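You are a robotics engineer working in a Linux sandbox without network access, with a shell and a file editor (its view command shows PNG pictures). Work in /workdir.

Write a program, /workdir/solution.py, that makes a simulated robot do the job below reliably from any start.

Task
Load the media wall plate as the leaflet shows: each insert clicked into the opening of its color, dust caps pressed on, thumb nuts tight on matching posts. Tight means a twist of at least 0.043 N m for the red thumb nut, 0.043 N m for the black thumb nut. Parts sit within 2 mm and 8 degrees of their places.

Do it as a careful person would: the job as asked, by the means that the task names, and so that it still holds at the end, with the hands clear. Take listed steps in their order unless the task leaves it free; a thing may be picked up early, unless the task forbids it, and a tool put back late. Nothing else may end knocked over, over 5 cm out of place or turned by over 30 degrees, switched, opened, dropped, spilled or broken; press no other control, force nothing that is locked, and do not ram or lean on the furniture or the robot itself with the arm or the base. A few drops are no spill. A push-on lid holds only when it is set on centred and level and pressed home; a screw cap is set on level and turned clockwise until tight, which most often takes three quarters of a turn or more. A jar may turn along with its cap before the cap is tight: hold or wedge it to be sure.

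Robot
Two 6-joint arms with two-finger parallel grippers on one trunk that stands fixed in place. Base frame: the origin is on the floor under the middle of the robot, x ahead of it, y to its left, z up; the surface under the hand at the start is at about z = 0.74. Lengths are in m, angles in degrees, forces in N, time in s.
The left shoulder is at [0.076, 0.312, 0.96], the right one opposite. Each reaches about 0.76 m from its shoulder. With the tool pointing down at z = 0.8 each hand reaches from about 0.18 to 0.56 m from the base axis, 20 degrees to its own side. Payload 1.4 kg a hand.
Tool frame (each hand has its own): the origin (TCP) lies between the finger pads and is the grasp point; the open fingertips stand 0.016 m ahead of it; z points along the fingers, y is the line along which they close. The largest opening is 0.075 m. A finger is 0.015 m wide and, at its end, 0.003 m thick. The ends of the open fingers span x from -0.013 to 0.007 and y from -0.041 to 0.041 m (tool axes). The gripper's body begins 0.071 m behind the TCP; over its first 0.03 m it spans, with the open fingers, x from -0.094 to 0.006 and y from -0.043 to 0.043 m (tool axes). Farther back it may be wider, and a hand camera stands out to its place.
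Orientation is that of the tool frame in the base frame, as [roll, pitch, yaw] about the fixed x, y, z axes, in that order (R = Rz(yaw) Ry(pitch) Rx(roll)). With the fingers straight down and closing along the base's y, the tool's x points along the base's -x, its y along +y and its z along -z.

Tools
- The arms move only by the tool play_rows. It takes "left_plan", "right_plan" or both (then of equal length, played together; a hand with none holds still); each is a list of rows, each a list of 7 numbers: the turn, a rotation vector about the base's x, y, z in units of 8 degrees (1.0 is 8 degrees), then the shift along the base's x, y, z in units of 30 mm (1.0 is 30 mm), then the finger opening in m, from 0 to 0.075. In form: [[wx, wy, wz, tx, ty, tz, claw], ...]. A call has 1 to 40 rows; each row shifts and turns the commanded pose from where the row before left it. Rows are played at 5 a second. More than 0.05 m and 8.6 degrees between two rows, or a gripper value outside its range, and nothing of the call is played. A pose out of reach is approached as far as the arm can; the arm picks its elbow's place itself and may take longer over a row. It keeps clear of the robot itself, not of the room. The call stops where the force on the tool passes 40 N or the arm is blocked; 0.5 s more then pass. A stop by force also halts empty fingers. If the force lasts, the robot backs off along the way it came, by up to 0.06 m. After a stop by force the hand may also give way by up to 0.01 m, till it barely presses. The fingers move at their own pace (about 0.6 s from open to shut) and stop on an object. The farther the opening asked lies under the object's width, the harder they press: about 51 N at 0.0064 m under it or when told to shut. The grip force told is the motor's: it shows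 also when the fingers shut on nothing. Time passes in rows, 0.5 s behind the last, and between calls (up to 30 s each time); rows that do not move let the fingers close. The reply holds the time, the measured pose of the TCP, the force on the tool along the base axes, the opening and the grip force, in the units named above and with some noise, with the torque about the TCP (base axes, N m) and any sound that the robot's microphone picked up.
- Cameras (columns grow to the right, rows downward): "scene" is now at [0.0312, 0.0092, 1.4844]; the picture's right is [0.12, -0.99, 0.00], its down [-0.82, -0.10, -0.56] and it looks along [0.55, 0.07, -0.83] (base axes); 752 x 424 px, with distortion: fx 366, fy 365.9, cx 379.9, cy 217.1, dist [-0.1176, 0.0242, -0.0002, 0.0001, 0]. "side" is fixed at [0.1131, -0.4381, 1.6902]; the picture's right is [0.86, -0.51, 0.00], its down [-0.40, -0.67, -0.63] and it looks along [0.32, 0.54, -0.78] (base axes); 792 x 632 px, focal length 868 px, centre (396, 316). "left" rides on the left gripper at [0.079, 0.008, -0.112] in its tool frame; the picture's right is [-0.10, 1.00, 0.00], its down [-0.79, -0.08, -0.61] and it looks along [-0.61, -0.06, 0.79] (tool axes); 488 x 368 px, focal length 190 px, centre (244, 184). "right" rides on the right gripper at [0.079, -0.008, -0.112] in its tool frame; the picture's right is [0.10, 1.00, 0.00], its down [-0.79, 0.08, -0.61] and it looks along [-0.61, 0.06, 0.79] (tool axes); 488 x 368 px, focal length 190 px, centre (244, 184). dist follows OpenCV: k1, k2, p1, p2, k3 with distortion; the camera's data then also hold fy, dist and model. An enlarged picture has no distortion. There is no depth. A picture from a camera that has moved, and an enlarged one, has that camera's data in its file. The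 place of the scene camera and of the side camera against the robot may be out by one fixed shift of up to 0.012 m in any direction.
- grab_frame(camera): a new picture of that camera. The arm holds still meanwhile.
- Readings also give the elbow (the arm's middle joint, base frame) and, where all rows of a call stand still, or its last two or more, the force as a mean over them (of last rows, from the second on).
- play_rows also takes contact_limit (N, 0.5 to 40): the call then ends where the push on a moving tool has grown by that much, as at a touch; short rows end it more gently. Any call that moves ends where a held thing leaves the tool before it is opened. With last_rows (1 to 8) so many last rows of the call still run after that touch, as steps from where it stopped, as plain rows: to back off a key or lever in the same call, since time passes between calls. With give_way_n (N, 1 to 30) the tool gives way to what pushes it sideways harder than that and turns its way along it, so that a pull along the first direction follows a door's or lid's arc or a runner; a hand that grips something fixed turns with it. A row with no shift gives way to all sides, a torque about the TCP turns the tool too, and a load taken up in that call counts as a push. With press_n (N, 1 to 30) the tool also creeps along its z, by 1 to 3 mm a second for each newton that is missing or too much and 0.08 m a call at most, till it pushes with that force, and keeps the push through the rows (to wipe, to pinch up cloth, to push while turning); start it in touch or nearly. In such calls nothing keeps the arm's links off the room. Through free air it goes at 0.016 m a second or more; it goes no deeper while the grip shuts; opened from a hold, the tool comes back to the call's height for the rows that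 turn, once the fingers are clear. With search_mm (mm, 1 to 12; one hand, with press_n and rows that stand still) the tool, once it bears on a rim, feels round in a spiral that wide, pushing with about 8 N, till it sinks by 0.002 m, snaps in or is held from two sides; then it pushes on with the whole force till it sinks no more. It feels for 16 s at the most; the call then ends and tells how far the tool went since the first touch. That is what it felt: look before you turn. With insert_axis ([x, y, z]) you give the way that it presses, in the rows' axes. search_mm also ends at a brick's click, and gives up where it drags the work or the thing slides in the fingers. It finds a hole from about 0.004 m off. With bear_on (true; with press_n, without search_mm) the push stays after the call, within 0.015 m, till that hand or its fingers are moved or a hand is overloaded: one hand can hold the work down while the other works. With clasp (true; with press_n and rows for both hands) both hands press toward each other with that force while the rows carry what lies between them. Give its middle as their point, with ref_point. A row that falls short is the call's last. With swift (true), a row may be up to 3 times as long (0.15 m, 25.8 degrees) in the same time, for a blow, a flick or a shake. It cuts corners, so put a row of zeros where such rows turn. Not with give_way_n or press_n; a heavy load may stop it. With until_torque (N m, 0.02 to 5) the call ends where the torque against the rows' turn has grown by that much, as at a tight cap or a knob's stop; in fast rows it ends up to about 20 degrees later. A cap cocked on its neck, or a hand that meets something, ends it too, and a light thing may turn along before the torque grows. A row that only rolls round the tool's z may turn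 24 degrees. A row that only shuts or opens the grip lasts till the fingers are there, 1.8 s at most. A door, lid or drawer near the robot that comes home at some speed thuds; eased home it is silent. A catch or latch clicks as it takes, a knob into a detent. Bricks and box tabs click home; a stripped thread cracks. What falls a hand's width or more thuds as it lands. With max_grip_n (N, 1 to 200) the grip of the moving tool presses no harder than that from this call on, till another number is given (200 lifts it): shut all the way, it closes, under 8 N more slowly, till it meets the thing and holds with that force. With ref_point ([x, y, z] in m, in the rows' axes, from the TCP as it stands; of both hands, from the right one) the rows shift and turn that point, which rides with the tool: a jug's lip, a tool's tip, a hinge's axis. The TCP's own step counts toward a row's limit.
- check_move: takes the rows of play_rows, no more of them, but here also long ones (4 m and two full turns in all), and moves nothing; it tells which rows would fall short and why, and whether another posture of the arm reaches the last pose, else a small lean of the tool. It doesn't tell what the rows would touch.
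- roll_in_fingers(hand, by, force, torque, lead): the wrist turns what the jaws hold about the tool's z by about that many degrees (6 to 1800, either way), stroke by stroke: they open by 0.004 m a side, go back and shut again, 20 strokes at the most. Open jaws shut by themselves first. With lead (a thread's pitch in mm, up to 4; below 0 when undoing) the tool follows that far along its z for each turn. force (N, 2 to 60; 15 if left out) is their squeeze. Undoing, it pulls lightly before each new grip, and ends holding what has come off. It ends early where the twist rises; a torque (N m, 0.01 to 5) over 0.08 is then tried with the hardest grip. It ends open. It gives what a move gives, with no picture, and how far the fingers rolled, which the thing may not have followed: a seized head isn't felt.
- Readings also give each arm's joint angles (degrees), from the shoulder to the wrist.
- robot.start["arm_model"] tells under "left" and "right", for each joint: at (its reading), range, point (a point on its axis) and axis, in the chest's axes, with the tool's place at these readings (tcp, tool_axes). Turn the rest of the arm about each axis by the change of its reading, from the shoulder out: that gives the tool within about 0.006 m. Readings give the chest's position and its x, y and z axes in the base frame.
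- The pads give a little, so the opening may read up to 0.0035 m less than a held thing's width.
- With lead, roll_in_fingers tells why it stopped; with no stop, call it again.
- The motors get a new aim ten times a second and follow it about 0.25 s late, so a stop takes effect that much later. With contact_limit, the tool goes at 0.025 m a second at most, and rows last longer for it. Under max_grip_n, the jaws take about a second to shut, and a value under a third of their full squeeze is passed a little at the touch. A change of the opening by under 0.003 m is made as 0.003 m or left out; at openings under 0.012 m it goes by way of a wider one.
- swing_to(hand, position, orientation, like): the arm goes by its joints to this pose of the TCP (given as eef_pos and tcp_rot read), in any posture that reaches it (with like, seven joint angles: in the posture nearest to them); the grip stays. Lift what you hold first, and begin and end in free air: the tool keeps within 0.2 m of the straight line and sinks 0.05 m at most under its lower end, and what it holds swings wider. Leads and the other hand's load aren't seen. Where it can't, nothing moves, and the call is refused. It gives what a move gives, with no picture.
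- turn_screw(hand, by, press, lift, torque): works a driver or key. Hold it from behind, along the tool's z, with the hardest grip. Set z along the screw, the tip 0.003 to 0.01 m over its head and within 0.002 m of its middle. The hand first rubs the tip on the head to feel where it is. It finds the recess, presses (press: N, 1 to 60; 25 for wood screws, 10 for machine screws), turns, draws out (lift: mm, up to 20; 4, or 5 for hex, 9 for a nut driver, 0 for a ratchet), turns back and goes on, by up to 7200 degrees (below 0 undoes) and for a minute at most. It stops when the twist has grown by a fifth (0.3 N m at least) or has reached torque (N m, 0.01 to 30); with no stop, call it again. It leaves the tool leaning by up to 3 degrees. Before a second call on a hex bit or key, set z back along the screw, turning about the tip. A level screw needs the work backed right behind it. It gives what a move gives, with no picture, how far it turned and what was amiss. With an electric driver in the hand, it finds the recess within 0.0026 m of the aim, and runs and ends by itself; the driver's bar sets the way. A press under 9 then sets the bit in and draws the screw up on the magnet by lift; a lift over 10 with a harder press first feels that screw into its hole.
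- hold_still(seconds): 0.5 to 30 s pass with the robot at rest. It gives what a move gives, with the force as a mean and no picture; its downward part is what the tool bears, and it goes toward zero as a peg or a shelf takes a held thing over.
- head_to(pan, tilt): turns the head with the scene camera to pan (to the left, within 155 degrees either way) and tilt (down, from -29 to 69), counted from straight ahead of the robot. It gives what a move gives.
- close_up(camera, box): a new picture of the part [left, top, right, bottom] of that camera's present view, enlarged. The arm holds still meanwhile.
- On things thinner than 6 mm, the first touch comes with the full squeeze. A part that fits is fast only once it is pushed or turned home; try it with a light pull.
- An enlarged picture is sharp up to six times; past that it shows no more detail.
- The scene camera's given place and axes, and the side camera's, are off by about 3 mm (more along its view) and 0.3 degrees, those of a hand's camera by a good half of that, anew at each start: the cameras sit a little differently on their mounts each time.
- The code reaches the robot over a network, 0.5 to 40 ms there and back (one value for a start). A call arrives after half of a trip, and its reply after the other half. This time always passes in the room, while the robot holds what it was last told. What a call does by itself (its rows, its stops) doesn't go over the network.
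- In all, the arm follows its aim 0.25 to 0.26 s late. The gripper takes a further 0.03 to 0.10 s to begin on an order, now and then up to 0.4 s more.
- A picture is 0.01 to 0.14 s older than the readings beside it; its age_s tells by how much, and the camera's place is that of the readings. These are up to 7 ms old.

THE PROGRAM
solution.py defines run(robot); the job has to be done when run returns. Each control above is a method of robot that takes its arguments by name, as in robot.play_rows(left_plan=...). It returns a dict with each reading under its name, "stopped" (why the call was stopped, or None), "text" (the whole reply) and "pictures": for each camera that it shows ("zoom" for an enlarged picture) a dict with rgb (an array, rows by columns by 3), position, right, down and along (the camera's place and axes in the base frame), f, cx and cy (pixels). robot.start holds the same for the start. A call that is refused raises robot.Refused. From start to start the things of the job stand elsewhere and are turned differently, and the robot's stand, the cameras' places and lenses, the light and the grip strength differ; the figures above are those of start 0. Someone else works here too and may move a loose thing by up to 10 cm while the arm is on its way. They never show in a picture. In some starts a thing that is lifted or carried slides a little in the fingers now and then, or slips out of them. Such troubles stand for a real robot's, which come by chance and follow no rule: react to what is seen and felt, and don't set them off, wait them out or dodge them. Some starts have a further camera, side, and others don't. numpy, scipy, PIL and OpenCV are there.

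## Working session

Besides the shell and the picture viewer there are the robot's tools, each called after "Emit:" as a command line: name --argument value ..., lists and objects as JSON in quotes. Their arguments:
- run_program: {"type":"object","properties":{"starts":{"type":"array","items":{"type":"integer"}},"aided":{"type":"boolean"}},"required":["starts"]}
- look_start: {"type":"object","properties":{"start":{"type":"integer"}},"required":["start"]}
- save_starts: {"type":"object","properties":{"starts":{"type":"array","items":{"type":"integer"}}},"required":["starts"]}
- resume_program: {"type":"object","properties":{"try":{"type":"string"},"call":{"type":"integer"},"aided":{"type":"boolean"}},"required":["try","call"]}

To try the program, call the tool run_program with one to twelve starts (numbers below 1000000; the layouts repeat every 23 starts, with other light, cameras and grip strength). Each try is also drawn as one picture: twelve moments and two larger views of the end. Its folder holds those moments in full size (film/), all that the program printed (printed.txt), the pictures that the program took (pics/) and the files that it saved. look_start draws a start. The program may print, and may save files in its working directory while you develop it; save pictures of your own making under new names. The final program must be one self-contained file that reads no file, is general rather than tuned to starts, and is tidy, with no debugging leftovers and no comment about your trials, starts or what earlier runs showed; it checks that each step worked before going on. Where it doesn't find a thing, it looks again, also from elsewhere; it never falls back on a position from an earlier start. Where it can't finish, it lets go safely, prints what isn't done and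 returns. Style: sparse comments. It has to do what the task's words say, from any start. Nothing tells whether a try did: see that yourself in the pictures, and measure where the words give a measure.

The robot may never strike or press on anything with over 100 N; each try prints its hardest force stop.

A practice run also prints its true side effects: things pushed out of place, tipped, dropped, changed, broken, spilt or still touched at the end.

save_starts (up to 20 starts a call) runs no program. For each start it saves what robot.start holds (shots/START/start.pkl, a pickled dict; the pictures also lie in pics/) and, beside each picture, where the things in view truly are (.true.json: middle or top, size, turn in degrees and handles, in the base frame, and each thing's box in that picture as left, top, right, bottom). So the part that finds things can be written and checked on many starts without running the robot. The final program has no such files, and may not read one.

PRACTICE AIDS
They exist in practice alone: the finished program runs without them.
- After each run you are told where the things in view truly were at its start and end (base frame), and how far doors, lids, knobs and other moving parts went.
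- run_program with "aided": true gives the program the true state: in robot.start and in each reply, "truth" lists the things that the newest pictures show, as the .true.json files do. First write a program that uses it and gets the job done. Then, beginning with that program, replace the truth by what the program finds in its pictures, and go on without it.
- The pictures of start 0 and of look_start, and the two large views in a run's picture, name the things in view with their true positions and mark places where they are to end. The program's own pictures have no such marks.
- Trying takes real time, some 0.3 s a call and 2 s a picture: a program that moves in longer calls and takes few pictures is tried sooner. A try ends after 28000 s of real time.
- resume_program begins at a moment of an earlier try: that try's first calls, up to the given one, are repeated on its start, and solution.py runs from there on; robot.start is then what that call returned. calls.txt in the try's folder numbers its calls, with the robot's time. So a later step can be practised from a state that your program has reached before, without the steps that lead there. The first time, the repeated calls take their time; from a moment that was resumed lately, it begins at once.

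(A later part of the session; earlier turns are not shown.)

```bash
cd /workdir && ls && wc -l src/*.py dev/*.py
```

```text
__pycache__
dev
mk.sh
pics
runs
shots
solution.py
src
src_ctx2
start0
tools_list.py
   111 src/a_kin.py
   174 src/b_shapes.py
    99 src/c_things.py
   298 src/d_vision.py
   172 src/e_arm.py
   239 src/f_world.py
   158 src/g_plan.py
   485 src/h_job.py
    93 dev/base0.py
    39 dev/base1.py
    63 dev/base2.py
    17 dev/cal1.py
    32 dev/cal2.py
    53 dev/dbg.py
    28 dev/dims.py
    14 dev/dims2.py
    34 dev/dims_parts.py
    26 dev/e1.py
    11 dev/e10.py
    18 dev/e11.py
    41 dev/e2.py
    41 dev/e3.py
    33 dev/e4.py
    24 dev/e5.py
    41 dev/e6.py
    30 dev/e7.py
    46 dev/e8.py
    20 dev/e9.py
    25 dev/fing.py
    25 dev/fing2.py
    12 dev/mont.py
    21 dev/parts0.py
    10 dev/pics.py
    30 dev/plate0.py
    16 dev/sum.py
    16 dev/t_hard.py
    21 dev/t_kin.py
    15 dev/t_miss.py
    11 dev/t_one.py
    35 dev/t_pinch.py
    31 dev/t_plan.py
    44 dev/t_survey.py
    14 dev/u.py
    33 dev/util.py
  2799 total
```

```bash
cd /workdir && cat src/h_job.py
```

```text
# ---------------------------------------------------------------- the job

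TILES = [(x, y, 0.75) for x in (0.58, 0.36) for y in (0.35, 0.03, -0.29)]
CALIBRATION = (((-0.08, 0.1, 0.16), -70, 10), ((-0.04, 0.05, 0.12), -20, 25), ((-0.08, 0, 0.13), 15, 20),
               ((-0.15, 0.03, 0.09), -10, 50), ((-0.03, 0.2, 0.11), -45, 25))
PUSHES = (8, 11, 14, 17, 20, 24, 28, 33, 39, 46)


def across(T):
    """The way up from a grasp that keeps the part between the fingers."""
    return unit(Z - T[2, 1] * T[:3, 1])


class Job:
    def __init__(self, robot):
        self.robot, self.world, self.rng = robot, World(), np.random.default_rng(0)
        self.arms = [Arm(robot, hand) for hand in HANDS]
        self.lens, self.scene_camera, self.tiles = None, None, []

    # ------------------------------------------------------------ moving

    def travel(self, arm, T):
        """Move up, across and down to T, no higher than need be."""
        for other in self.arms:
            if other is not arm:
                self.park(other)
        arm.parked, others = False, self.world.others(arm.part)
        points, margins = hand_points(round(1000 * arm.gap), round(1000 * max(arm.gap, arm.claw)))
        if arm.part:
            points = np.vstack([points, apply(arm.held, arm.part.model.at[::6])])
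        cloud = points, np.r_[margins, np.zeros(len(points) - len(margins))] + 0.008

        def above(S, floor):
            return raised(S, max(0, floor - apply(S, points)[:, 2].min()))

        home = tool_pose((0.35, 0.25 * arm.side, 0.92), 0, 10)
        for floor, via in ((0, []), (0.775, []), (0.8, []), (0.835, []), (0.87, []), (0.87, [home])):
            stops, path = [arm.joints(above(S, floor)) for S in (arm.tool(), *via, T)], []
            for a, b in zip(stops, stops[1:]):
                steps = np.linspace(0, np.pi, 3 + int(np.abs(b - a).max() / 5))
                path += [above(arm.tool(a + (b - a) * (1 - np.cos(s)) / 2), floor) for s in steps]
            if room(np.array(path), cloud, others).min() > 1:
                break
        if path[0][2, 3] > arm.tool()[2, 3] + 0.002:
            arm.line(path[0], 0.02, still=0)
        if not arm.in_step:
            arm.swing(arm.q)
        arm.follow(arm.joints(path[1:]))
        if path[-1][2, 3] > T[2, 3] + 0.002:
            arm.line(T, 0.02)
        if np.abs(arm.q - arm.joints(T)).max() > 4:
            arm.in_step = False
            say('short', arm.q, arm.joints(T))  #dbg
            raise Trouble('the arm fell short')

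    def park(self, arm):
        if not arm.parked:
            T = tool_pose((0.2, 0.47 * arm.side, 0.97), 50 * arm.side, 0)
            arm.claw = OPEN
            if self.world.holder is not None:
                self.travel(arm, T)
            arm.swing(arm.joints(T))
            arm.parked = True

    # ------------------------------------------------------------ seeing

    def scene(self, point, width, white=(255, 255, 255)):
        return View(zoom(self.robot, 'scene', self.lens, camera_of(self.lens), point, width), self.scene_camera, white)

    def survey(self):
        """Find the holder, the boards, the leaflet and all loose parts with the head's camera."""
        world = self.world
        for arm in self.arms:
            self.park(arm)
        if self.lens is None:
            self.robot.head_to(pan=0, tilt=55)
            self.lens = self.robot.grab_frame(camera='scene')['pictures']['scene']
            self.scene_camera = camera_of(self.lens)
        overview = self.scene((0.62, 0.03, 0.76), 1.15)
        found = world.scan(overview, world.holder_model, PLATE_TOP, (0.45, 0.6), 1)
        if not found:
            raise Trouble('the wall plate was not found')
        T, close = found[0], self.scene(found[0][:3, 3], 0.32)
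        for reach in (10, 4):
            T = fit([close], world.holder_model, T, spread_of((0.3, 0.3, 3), 15 if world.holder is None else np.array([9, 9, 0.3])), (), reach)
        white = world.white(close, T)
        if world.holder is None:
            overview.camera = self.scene_camera = raised(self.scene_camera, PLATE_TOP - T[2, 3])
        world.move_holder(pose(rot(Z, np.degrees(np.arctan2(T[1, 0], T[0, 0]))), (*T[:2, 3], PLATE_TOP)))
        self.tiles = [self.scene(point, 0.4, white) for point in TILES]
        world.boards = [fit(self.tiles, world.board_model, T, spread_of((0.1, 0.1, 2), np.array([4, 4, 0.5])), (), 6)
                        for T in world.scan(overview, world.board_model, BOARD_TOP, (0.45, 0.6), 2)]
        world.leaflet = next(iter(world.scan(overview, world.leaflet_model, TABLE, (0.72,), 1)), world.leaflet)
        world.find_parts(self.tiles, [part for part in world.parts if not part.seated])
        log_survey(self)  #dbg

    def calibrate(self, arm):
        """Learn the arm's errors from how its camera sees the plate."""
        world, sightings, whites = self.world, [], []
        for offset, yaw, tilt in CALIBRATION:
            point = world.holder[:3, 3]
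            T = tool_pose(point + np.array(offset) * [1, arm.side, 1], yaw * arm.side, tilt)
            poses = np.array([shifted(T, np.array([-0.6, 0.8 * arm.side, 0]) * back) for back in np.arange(0, 0.25, 0.01)])
            self.travel(arm, poses[np.maximum(strain(arm, poses), 0.1).argmin()])
            if not sightings:
                arm.find_fingers()
            view = arm.look(point, 0.29)
            score, T = locate(view, world.holder_model, world.holder, 100, spread_of(5, 20), arm.body(), (-4, 0, 4), (0.9, 0.95, 1, 1.05, 1.1))
            say('cal', arm.hand, round(score, 2), gap_of(world.holder, T))  #dbg
            if score > 0.45:
                sightings.append((arm.q, world.holder @ inv(T) @ view.camera))
                whites.append(world.white(view, T))
                arm.calibrate(sightings)
        if len(sightings) < 3:
            raise Trouble(f'the {arm.hand} camera did not find the plate')
        arm.white = np.median(whites, axis=0)
        say('   offsets', arm.offsets, arm.base * 1000, 'residual', arm.residual, 'white', arm.white)  #dbg

    def vantage(self, arm, point, like=None):
        """Bring the hand's camera to where it has a clear view of a point and what is round it."""
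        T = np.array([tool_pose(point, yaw, tilt) @ pose(None, (0.004, 0, -back))
                      for yaw in range(-180, 180, 15) for tilt in range(-30, 45, 10) for back in (0.05, 0.07, 0.09)])
        T = T[strain(arm, T) < NEVER]
        points, margins = hand_points(75, 75)
        T = T[room(T, (points, margins + 0.012), self.world.others()) > 1]
        if not len(T):
            raise Trouble('the place is out of reach')
        eyes = T[:, :3, :3] @ EYE + T[:, :3, 3]
        sight = eyes - point
        distance = np.linalg.norm(sight, axis=1)
        ring = point + 0.012 * np.array([0 * X, X, Y, -X, -Y])
        cost = strain(arm, T) + 2 * np.mean([~in_sight(eyes, p, self.world.fixtures()) for p in ring], axis=0)
        cost += ((np.degrees(np.arcsin(sight[:, 2] / distance)) - 52) / 30) ** 2 + 5 * distance + 0.15 * self.rng.random(len(T))
        if like is not None:
            cost += 0.25 * np.linalg.norm(T[:, :3, :3] - like[:3, :3], axis=(1, 2))
        arm.claw = OPEN
        self.travel(arm, T[cost.argmin()])

    def registered(self, arm, point):
        """A wide view from the hand, its camera put right by the holder or else a board that it shows."""
        view, world, anchored = arm.look(point, 0.22), self.world, False
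        for i, (model, T) in enumerate([(world.holder_model, world.holder)] + [(world.board_model, T) for T in world.boards]):
            others = [o for o in world.others() if o[1] is not T] + arm.body()
            if len(view.outline(model, T, others)[0]) > 0.12 * len(model.at):
                origin = pose(None, point)
                group = Group([(model, T)], origin)
                spread = spread_of((0.1, 0.1, 2), np.array([4, 4, 0.5])) if anchored else spread_of((0.7, 0.7, 2), 4)
                score, seen = locate(view, group, origin, 0.012 * view.scale(point), spread, others)
                say('   register', i, round(score, 2), gap_of(origin, seen)); show(view, [(group, seen)], 'register', others)  #dbg
                if score < 0.3:
                    raise Trouble('things are not where they stood')
                if anchored:
                    world.boards[i - 1] = seen @ inv(origin) @ T
                else:
                    view.camera, anchored = origin @ inv(seen) @ view.camera, True
        return view

    def inspect(self, arm, part, like=None):
        """See from close by how the part lies."""
        point = part.last_seen = part.middle()
        self.vantage(arm, point, like)
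        wide = self.registered(arm, point)
        close = arm.look(point, 0.1)
        close.camera = wide.camera
        found = self.world.recognise(close, part, point, arm.body(), slack=0.004)
        show(close, [(part.model, T) for _, T in found[:1]], 'inspect', self.world.others(part) + arm.body())  #dbg
        evidence, T = found[0] if found else (0, None)
        if evidence < 25:
            evidence, T = self.world.search([wide], part, arm.body())
        say('   inspect', [round(e) for e, _ in found], round(evidence), T is not None and gap_of(part.pose, T), T is not None and versus_truth(self, part, T))  #dbg
        if evidence < 25:
            part.not_at.append(point)
            raise Trouble('it is not where it was seen')
        part.pose = self.world.settled(part, T)

    def find(self, part):
        """Look for a part with the head's camera, then with the hands' cameras behind and beside things."""
        world = self.world
        self.survey()
        hideouts = [apply(T, (x, 0.075, -0.004)) for T in world.boards for x in (-0.055, 0.055)]
        hideouts += [apply(world.holder, (x, y, -0.03)) for x, y in ((-0.06, 0.1), (0.06, 0.1), (0.125, 0), (-0.125, 0))]
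        near = world.holder[:3, 3] if part.last_seen is None else part.last_seen
        kin = [p.middle() for p in world.parts if p.pose is not None and (p.is_nut or p.has_rods) == (part.is_nut or part.has_rods) and not p.seated]
        for point in sorted(hideouts, key=lambda p: np.linalg.norm(p - np.mean(kin or [near], axis=0))):
            if part.pose is not None:
                return
            arm = self.nearer(point)
            self.vantage(arm, point)
            evidence, T = world.search([self.registered(arm, point)], part, arm.body())
            say('   sweep', point, round(evidence))  #dbg
            part.pose = world.settled(part, T) if evidence > 30 else None
        if part.pose is None:
            part.not_at = []
            raise Trouble('it was not found')

    def nearer(self, point):
        return self.arms[int(point[1] < 0)]

    def sight(self, arm, part, T, reach, spread, others=()):
        """The part's pose as the hand's camera sees it. Its distance, which a picture tells poorly, is trusted only in part."""
        middle, others = part.middle(T), [*others, *arm.body()]
        view = arm.look(middle, 2.7 * (part.model.radius + reach))
        score, seen = locate(view, part.model, T, reach * view.scale(middle), spread, others)
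        ray = unit(part.middle(seen) - view.eye)
        say('   sight', round(score, 2), gap_of(pose(arm.tool()[:3, :3], middle), pose(seen[:3, :3] @ T[:3, :3].T @ arm.tool()[:3, :3], part.middle(seen))), 'depth %.1f' % (1000 * (part.middle(seen) - middle) @ ray)); show(view, [(part.model, seen)], 'sight', others)  #dbg
        if score < 0.3:
            raise Trouble('it is not where it should be')
        return shifted(seen, -(0.3 if part.is_insert else 0.6) * ((part.middle(seen) - middle) @ ray) * ray)

    def sight_held(self, arm, others=()):
        part, tool = arm.part, arm.tool()
        axes = np.kron(np.eye(2), tool[:3, :3])
        spread = axes @ spread_of((0.7, 2, 0.7), np.array([2, 1, 2])) @ axes.T
        arm.held = inv(tool) @ self.sight(arm, part, tool @ arm.held, 0.006, spread, others)

    def sight_holder(self, arm, T, point, reach=0.005):
        """The holder's pose as the hand's camera sees it, T being the expected one."""
        world, origin = self.world, pose(None, point)
        seated = [(p.model, T @ inv(world.holder) @ p.pose) for p in world.parts if p.seated]
        group = Group([(world.holder_model, T), *seated], origin)
        others = arm.body() + ([(arm.part.model, arm.tool() @ arm.held)] if arm.part else [])
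        view = arm.look(point - 0.01 * Z, 0.19)
        score, seen = locate(view, group, origin, reach * view.scale(point), spread_of(0.7, 2), others)
        say('   holder', round(score, 2), gap_of(origin, seen)); show(view, [(group, seen)], 'holder', others)  #dbg
        if score < 0.35:
            raise Trouble('the plate is not where it stood')
        return seen @ inv(origin) @ T

    # ------------------------------------------------------------ taking and leaving

    def take(self, part, grasp):
        arm, G, T = grasp.arm, grasp.tool, part.pose
        up, others = across(T @ G), self.world.others(part)
        arm.claw = min(OPEN, grasp.width + 2 * grasp.spare + 0.001)
        self.travel(arm, shifted(T @ G, 0.03 * up))
        for height, reach in ((0.014, 0.01), (0.003, 0.005), (0, 0.003)):
            seen = self.sight(arm, part, T, reach, spread_of((0.7, 0.7, 2), 3), others)
            others, T = [(model, shifted(S, part.middle(seen) - part.middle(T))) for model, S in others], seen
            goal = shifted(T @ G, height * up)
            if height:
                arm.line(goal, 0.005, learn=height > 0.01)
            arm.settle(goal, apply(goal, PAD), 0.0008, 0.002 if height else 0.0008, 2, 2)
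        miss = gap_of(T @ G @ pose(None, PAD), arm.tool() @ pose(None, PAD))
        arm.grip(0, 15 if not (part.is_insert and grasp.exact) else 200 if grasp.width < 0.025 else 25)
        say('   gripped', miss, 'gap %.1f of %.1f' % (1000 * arm.gap, 1000 * grasp.width), arm.force)  #dbg
        if arm.gap < 0.4 * grasp.width:
            raise Trouble('the fingers missed it')
        arm.part, part.last_seen = part, part.middle()
        arm.held = pose(None, PAD) @ twist(np.r_[np.radians(-miss[:3]), -miss[3:] / 1000] * [0, 1, 0, 1, 0, 1]) @ pose(None, -PAD) @ inv(G)

    def lift(self, arm, height=0.03):
        arm.line(raised(arm.tool(), height), 0.007, learn=False)

    def release(self, arm):
        part, arm.part = arm.part, None
        part.pose = self.world.seat(part) if part.seated else arm.tool() @ arm.held
        arm.grip(arm.gap + 0.011)
        arm.line(shifted(arm.tool(), 0.035 * across(arm.tool())), 0.008, learn=False)

    def put_down(self, arm, T):
        goal = T @ inv(arm.held)
        self.travel(arm, raised(goal, 0.02))
        arm.line(raised(goal, -0.002), 0.005, learn=False)
        say('   put', gap_of(goal, arm.tool()), arm.force)  #dbg
        self.release(arm)

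    # ------------------------------------------------------------ mounting

    def align(self, arm, holder, place, height):
        """Bring the held part over its place on the holder, so that the shoulder lowers it to this height dead on."""
        part = arm.part
        tip = -height * Z if part.is_insert else 0 * Z
        for turn in range(7):
            goal = raised(holder @ place, height)
            point = apply(goal, tip)
            up = 0.004 * arm.arc(point)
            if turn == 0:
                arm.line(shifted(goal, up + 0.002 * Z) @ inv(arm.held), 0.006, learn=height > 0.01 or not part.has_rods)
            arm.settle(shifted(goal, up) @ inv(arm.held), point + up, 0.0004, 0.0025, 1.5)
            holder = self.sight_holder(arm, holder, point)
            if turn < 2:
                self.sight_held(arm, self.on_holder(holder))
            error = apply(arm.tool() @ arm.held, tip) - apply(raised(holder @ place, height), tip)
            miss = np.linalg.norm(error - error[2] * arm.arc(point))
            say('   align', 1000 * (error - error[2] * arm.arc(point)), 'over %.1f' % (1000 * error[2]), gap_of(holder @ place, arm.tool() @ arm.held)[:3], arm.force)  #dbg
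            if miss < 0.0005 + 0.0001 * turn and 0.0005 < error[2] < 0.008 or turn > 1 and error[2] > 0.009:
                break
        return holder, error[2]

    def on_holder(self, holder):
        world = self.world
        return [(world.holder_model, holder)] + [(p.model, holder @ inv(world.holder) @ p.pose) for p in world.parts if p.seated]

    def height_over(self, arm, holder, place):
        """How far the held part stands over its seat, and the holder's pose."""
        holder = self.sight_holder(arm, holder, (holder @ place)[:3, 3])
        self.sight_held(arm, self.on_holder(holder))
        say('   over seat', gap_of(holder @ place, arm.tool() @ arm.held), arm.force, truth_of(self, arm.part))  #dbg
        return (inv(holder @ place) @ arm.tool() @ arm.held)[2, 3], holder

    def set_in(self, arm, seat):
        """Set the held part in as far as it goes without force, feeling along the camera's line of sight if need be."""
        part, holder = arm.part, self.world.holder
        place, heights = inv(holder) @ seat, [-part.model.low[2]] * part.has_rods + [part.rim]
        self.travel(arm, raised(seat, heights[0] + 0.04) @ inv(arm.held))
        holder = self.sight_holder(arm, holder, seat[:3, 3], 0.012)
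        ahead = unit(np.cross(arm.tool()[:3, 1], Z)) @ holder[:3, :3]
        for shift in (0, 0.0017, -0.0017, 0.0034, -0.0034):
            for height in heights:
                holder, over = self.align(arm, holder, shifted(place, shift * ahead), height)
            point = (arm.tool() @ arm.held)[:3, 3]
            arm.sink(min(over, 0.008) + 0.001, point)
            arm.line(raised(arm.tool(), part.catch - part.rim), 0.003, learn=False)
            rest = arm.aim
            for force in (4, 8)[:1 + part.is_insert]:
                arm.play([rest + arm.load(arm.q, point, force), rest, rest], swift=True)
            over, holder = self.height_over(arm, holder, place)
            if over < part.rim - 0.003:
                return holder, place
            self.lift(arm, heights[0] + 0.005 - over)
        raise Trouble('it did not go in')

    def press(self, arm, holder, place):
        """Push the held part down, harder each time, till it clicks. Tells whether it is fast."""
        part, rest, q = arm.part, arm.aim, arm.q
        point, clicked = part.middle(arm.tool() @ arm.held), False
        arm.grip(0, 200 if part.is_insert else 18)
        low = rest + arm.load(q, point, 4)
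        for force in PUSHES:
            top = rest + arm.load(q, point, force)
            try:
                arm.play([low, (low + top) / 2, top, top, low, low], swift=True)
            except Trouble:
                pass
            clicked = 'snap' in arm.reply['text'] or 'click' in arm.reply['text']
            say('   push', force, clicked, gap_of(holder @ place, arm.tool() @ arm.held), arm.force)  #dbg
            if clicked or not arm.in_step:
                break
        arm.play([arm.q] * 2)
        over, holder = self.height_over(arm, holder, place)
        if not clicked and over < 0.002:
            self.lift(arm, 0.012)
            return self.height_over(arm, holder, place)[0] < 0.003
        return clicked and over < 0.003

    def strokes(self, part):
        """The arm and the tool poses of the widest clockwise sweep round a nut on its post."""
        centre, others, found = apply(self.world.seat(part), 0.0115 * Z), self.world.others(part), []
        for arm, tilt in itertools.product(self.arms, (25, 30, 35, 40, 45)):
            T = np.array([tool_pose(centre, yaw, tilt) @ pose(None, -PAD) for yaw in range(150, -151, -5)])
            good = (strain(arm, T) < 0.35) & (room(T, hand_points(15, 32), others) > 1.3)
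            for free, run in itertools.groupby(range(len(T)), good.__getitem__):
                run = list(run)
                if free and len(run) > 5:
                    spare = max(len(run) - 23, 0) // 2
                    found.append((min(len(run), 23) - 0.1 * tilt, arm, T[run[spare:len(run) - spare]]))
        if not found:
            raise Trouble('there is no room to turn it')
        return max(found, key=lambda f: f[0])[1:]

    def screw(self, part):
        """Turn a nut that sits on its post, stroke by stroke, till it is down and the fingers slip on it."""
        world = self.world
        arm, tools = self.strokes(part)
        place, holder, twists, tight = inv(world.holder) @ world.seat(part), world.holder, [], 0
        say('   strokes', arm.hand, desc(tools[0]), desc(tools[-1]))  #dbg
        tools, over = inv(holder) @ tools, (inv(world.seat(part)) @ part.pose)[2, 3]
        arm.claw = 0.033
        self.travel(arm, raised(holder @ tools[0], 0.03))
        holder = self.sight_holder(arm, holder, (holder @ place)[:3, 3], 0.012)
        arm.line(holder @ tools[0], 0.008)
        for stroke in range(70):
            if stroke % 5 == 0 or tight == 3:
                holder = self.sight_holder(arm, holder, (holder @ place)[:3, 3])
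                seen = self.sight(arm, part, raised(holder @ place, over), 0.004, spread_of(1, np.array([0.7, 0.7, 3])), self.on_holder(holder))
                before, over = over, (inv(holder @ place) @ seen)[2, 3]
                say('   nut over %.2f' % (1000 * over), truth_of(self, part))  #dbg
                if tight == 3 and over < 0.0012:
                    part.seated, part.pose = True, world.seat(part)
                    break
                if tight == 3 or stroke >= 15 and over > part.catch - 0.001:
                    raise Trouble('it does not run on its thread')
            start, axis = holder @ tools[0], (holder @ place)[:3, 3]
            arm.settle(start, apply(start, PAD), 0.001, 0.0012, 3, 2)
            arm.grip(0, 10 if stroke < 3 else 20)
            if arm.gap < 0.01:
                raise Trouble('the fingers missed it')
            path = arm.joints(holder @ tools)
            arm.follow([q + arm.load(q, axis, 2 if stroke < 3 else 1) for q in path[1:]], learn=False)
            twists.append(arm.torque[2])
            tight = tight + 1 if twists[-1] > np.median(twists[:15]) + 0.06 else 0
            say('   stroke', stroke, '%.2f' % twists[-1], 'gap %.1f' % (1000 * arm.gap), arm.force, gap_of(arm.tool(path[-1]) @ pose(None, PAD), arm.tool() @ pose(None, PAD)), round(arm.reply['t']))  #dbg
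            arm.claw = 0.033
            arm.play([arm.aim, arm.q])
            arm.follow(path[-2::-1], still=0, learn=False)
        self.lift(arm, 0.04)

    def choose(self, planner, shunned):
        grasp = planner.grasp(shunned) if len(shunned) < 3 else None
        return grasp or planner.pinch(self.rng, shunned)

    def step(self, part, shunned):
        """Bring the part one move nearer to being mounted."""
        world = self.world
        if part.pose is None:
            self.find(part)
        planner = Planner(world, self.arms, part)
        grasp = planner.grasp(shunned)
        if grasp:
            self.inspect(grasp.arm, part, part.pose @ grasp.tool)
        else:
            self.inspect(self.nearer(part.middle()), part)
        started = world.started(part)
        if started and part.is_nut:
            return self.screw(part)
        grasp = self.choose(planner, shunned)
        if grasp is None:
            raise Trouble('the fingers cannot get at it')
        arm = grasp.arm
        say('   grasp', arm.hand, desc(part.pose @ grasp.tool), 'w %.1f spare %.0f cost %.2f' % (1000 * grasp.width, 1000 * grasp.spare, grasp.cost), 'exact' if grasp.exact else planner.pinched, 'started' * started)  #dbg
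        shunned.append(part.pose @ grasp.tool)
        self.take(part, grasp)
        if started and grasp.exact:
            holder = self.sight_holder(arm, world.holder, part.middle(), 0.01)
            part.seated = self.press(arm, holder, inv(world.holder) @ world.seat(part))
        if not part.seated:
            self.lift(arm)
            self.sight_held(arm)
            shunned.clear()
            found = planner.destination(arm, arm.held, arm.gap, grasp.exact)
            if found is None:
                raise Trouble('there is no place to leave it')
            T, is_seat = found
            say('   to', desc(T @ inv(arm.held)), part.middle(T), is_seat)  #dbg
            if not is_seat:
                return self.put_down(arm, T)
            holder, place = self.set_in(arm, T)
            if not part.is_nut and lever(arm.tool()) < LONGEST_LEVER + 0.01:
                part.seated = self.press(arm, holder, place)
        self.release(arm)

    def recover(self):
        """After trouble: leave what is held on the table, and get the hands clear."""
        for arm in self.arms:
            try:
                if arm.part and arm.gap > 0.003:
                    self.lift(arm)
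                    found = Planner(self.world, self.arms, arm.part).destination(arm, arm.held, arm.gap, False)
                    self.put_down(arm, found[0] if found else arm.part.pose)
                elif not arm.parked:
                    arm.part = None
                    arm.grip(max(arm.claw, arm.gap + 0.011))
                    self.lift(arm, 0.04)
            except Trouble:
                arm.part = None

    def mount(self, part):
        shunned, troubles = [], 0
        for _ in range(20):
            say(part.name, round(self.robot.hold_still(seconds=0.5)['t']))  #dbg
            try:
                self.step(part, shunned)
            except Trouble as trouble:
                say('   TROUBLE', trouble)  #dbg
                troubles += 1
                self.recover()
                part.pose = self.world.seat(part) if part.seated else None
            if part.seated or troubles > 6:
                return


def run(robot):
    job = Job(robot)
    job.survey()
    for arm in job.arms:
        job.calibrate(arm)
    for part in job.world.parts:
        if skip(job, part): continue  #dbg
        if part.home[0] is None or part.home[0].seated:
            job.mount(part)
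    for arm in job.arms:
        job.park(arm)
    print('not done:', [part.name for part in job.world.parts if not part.seated])
```

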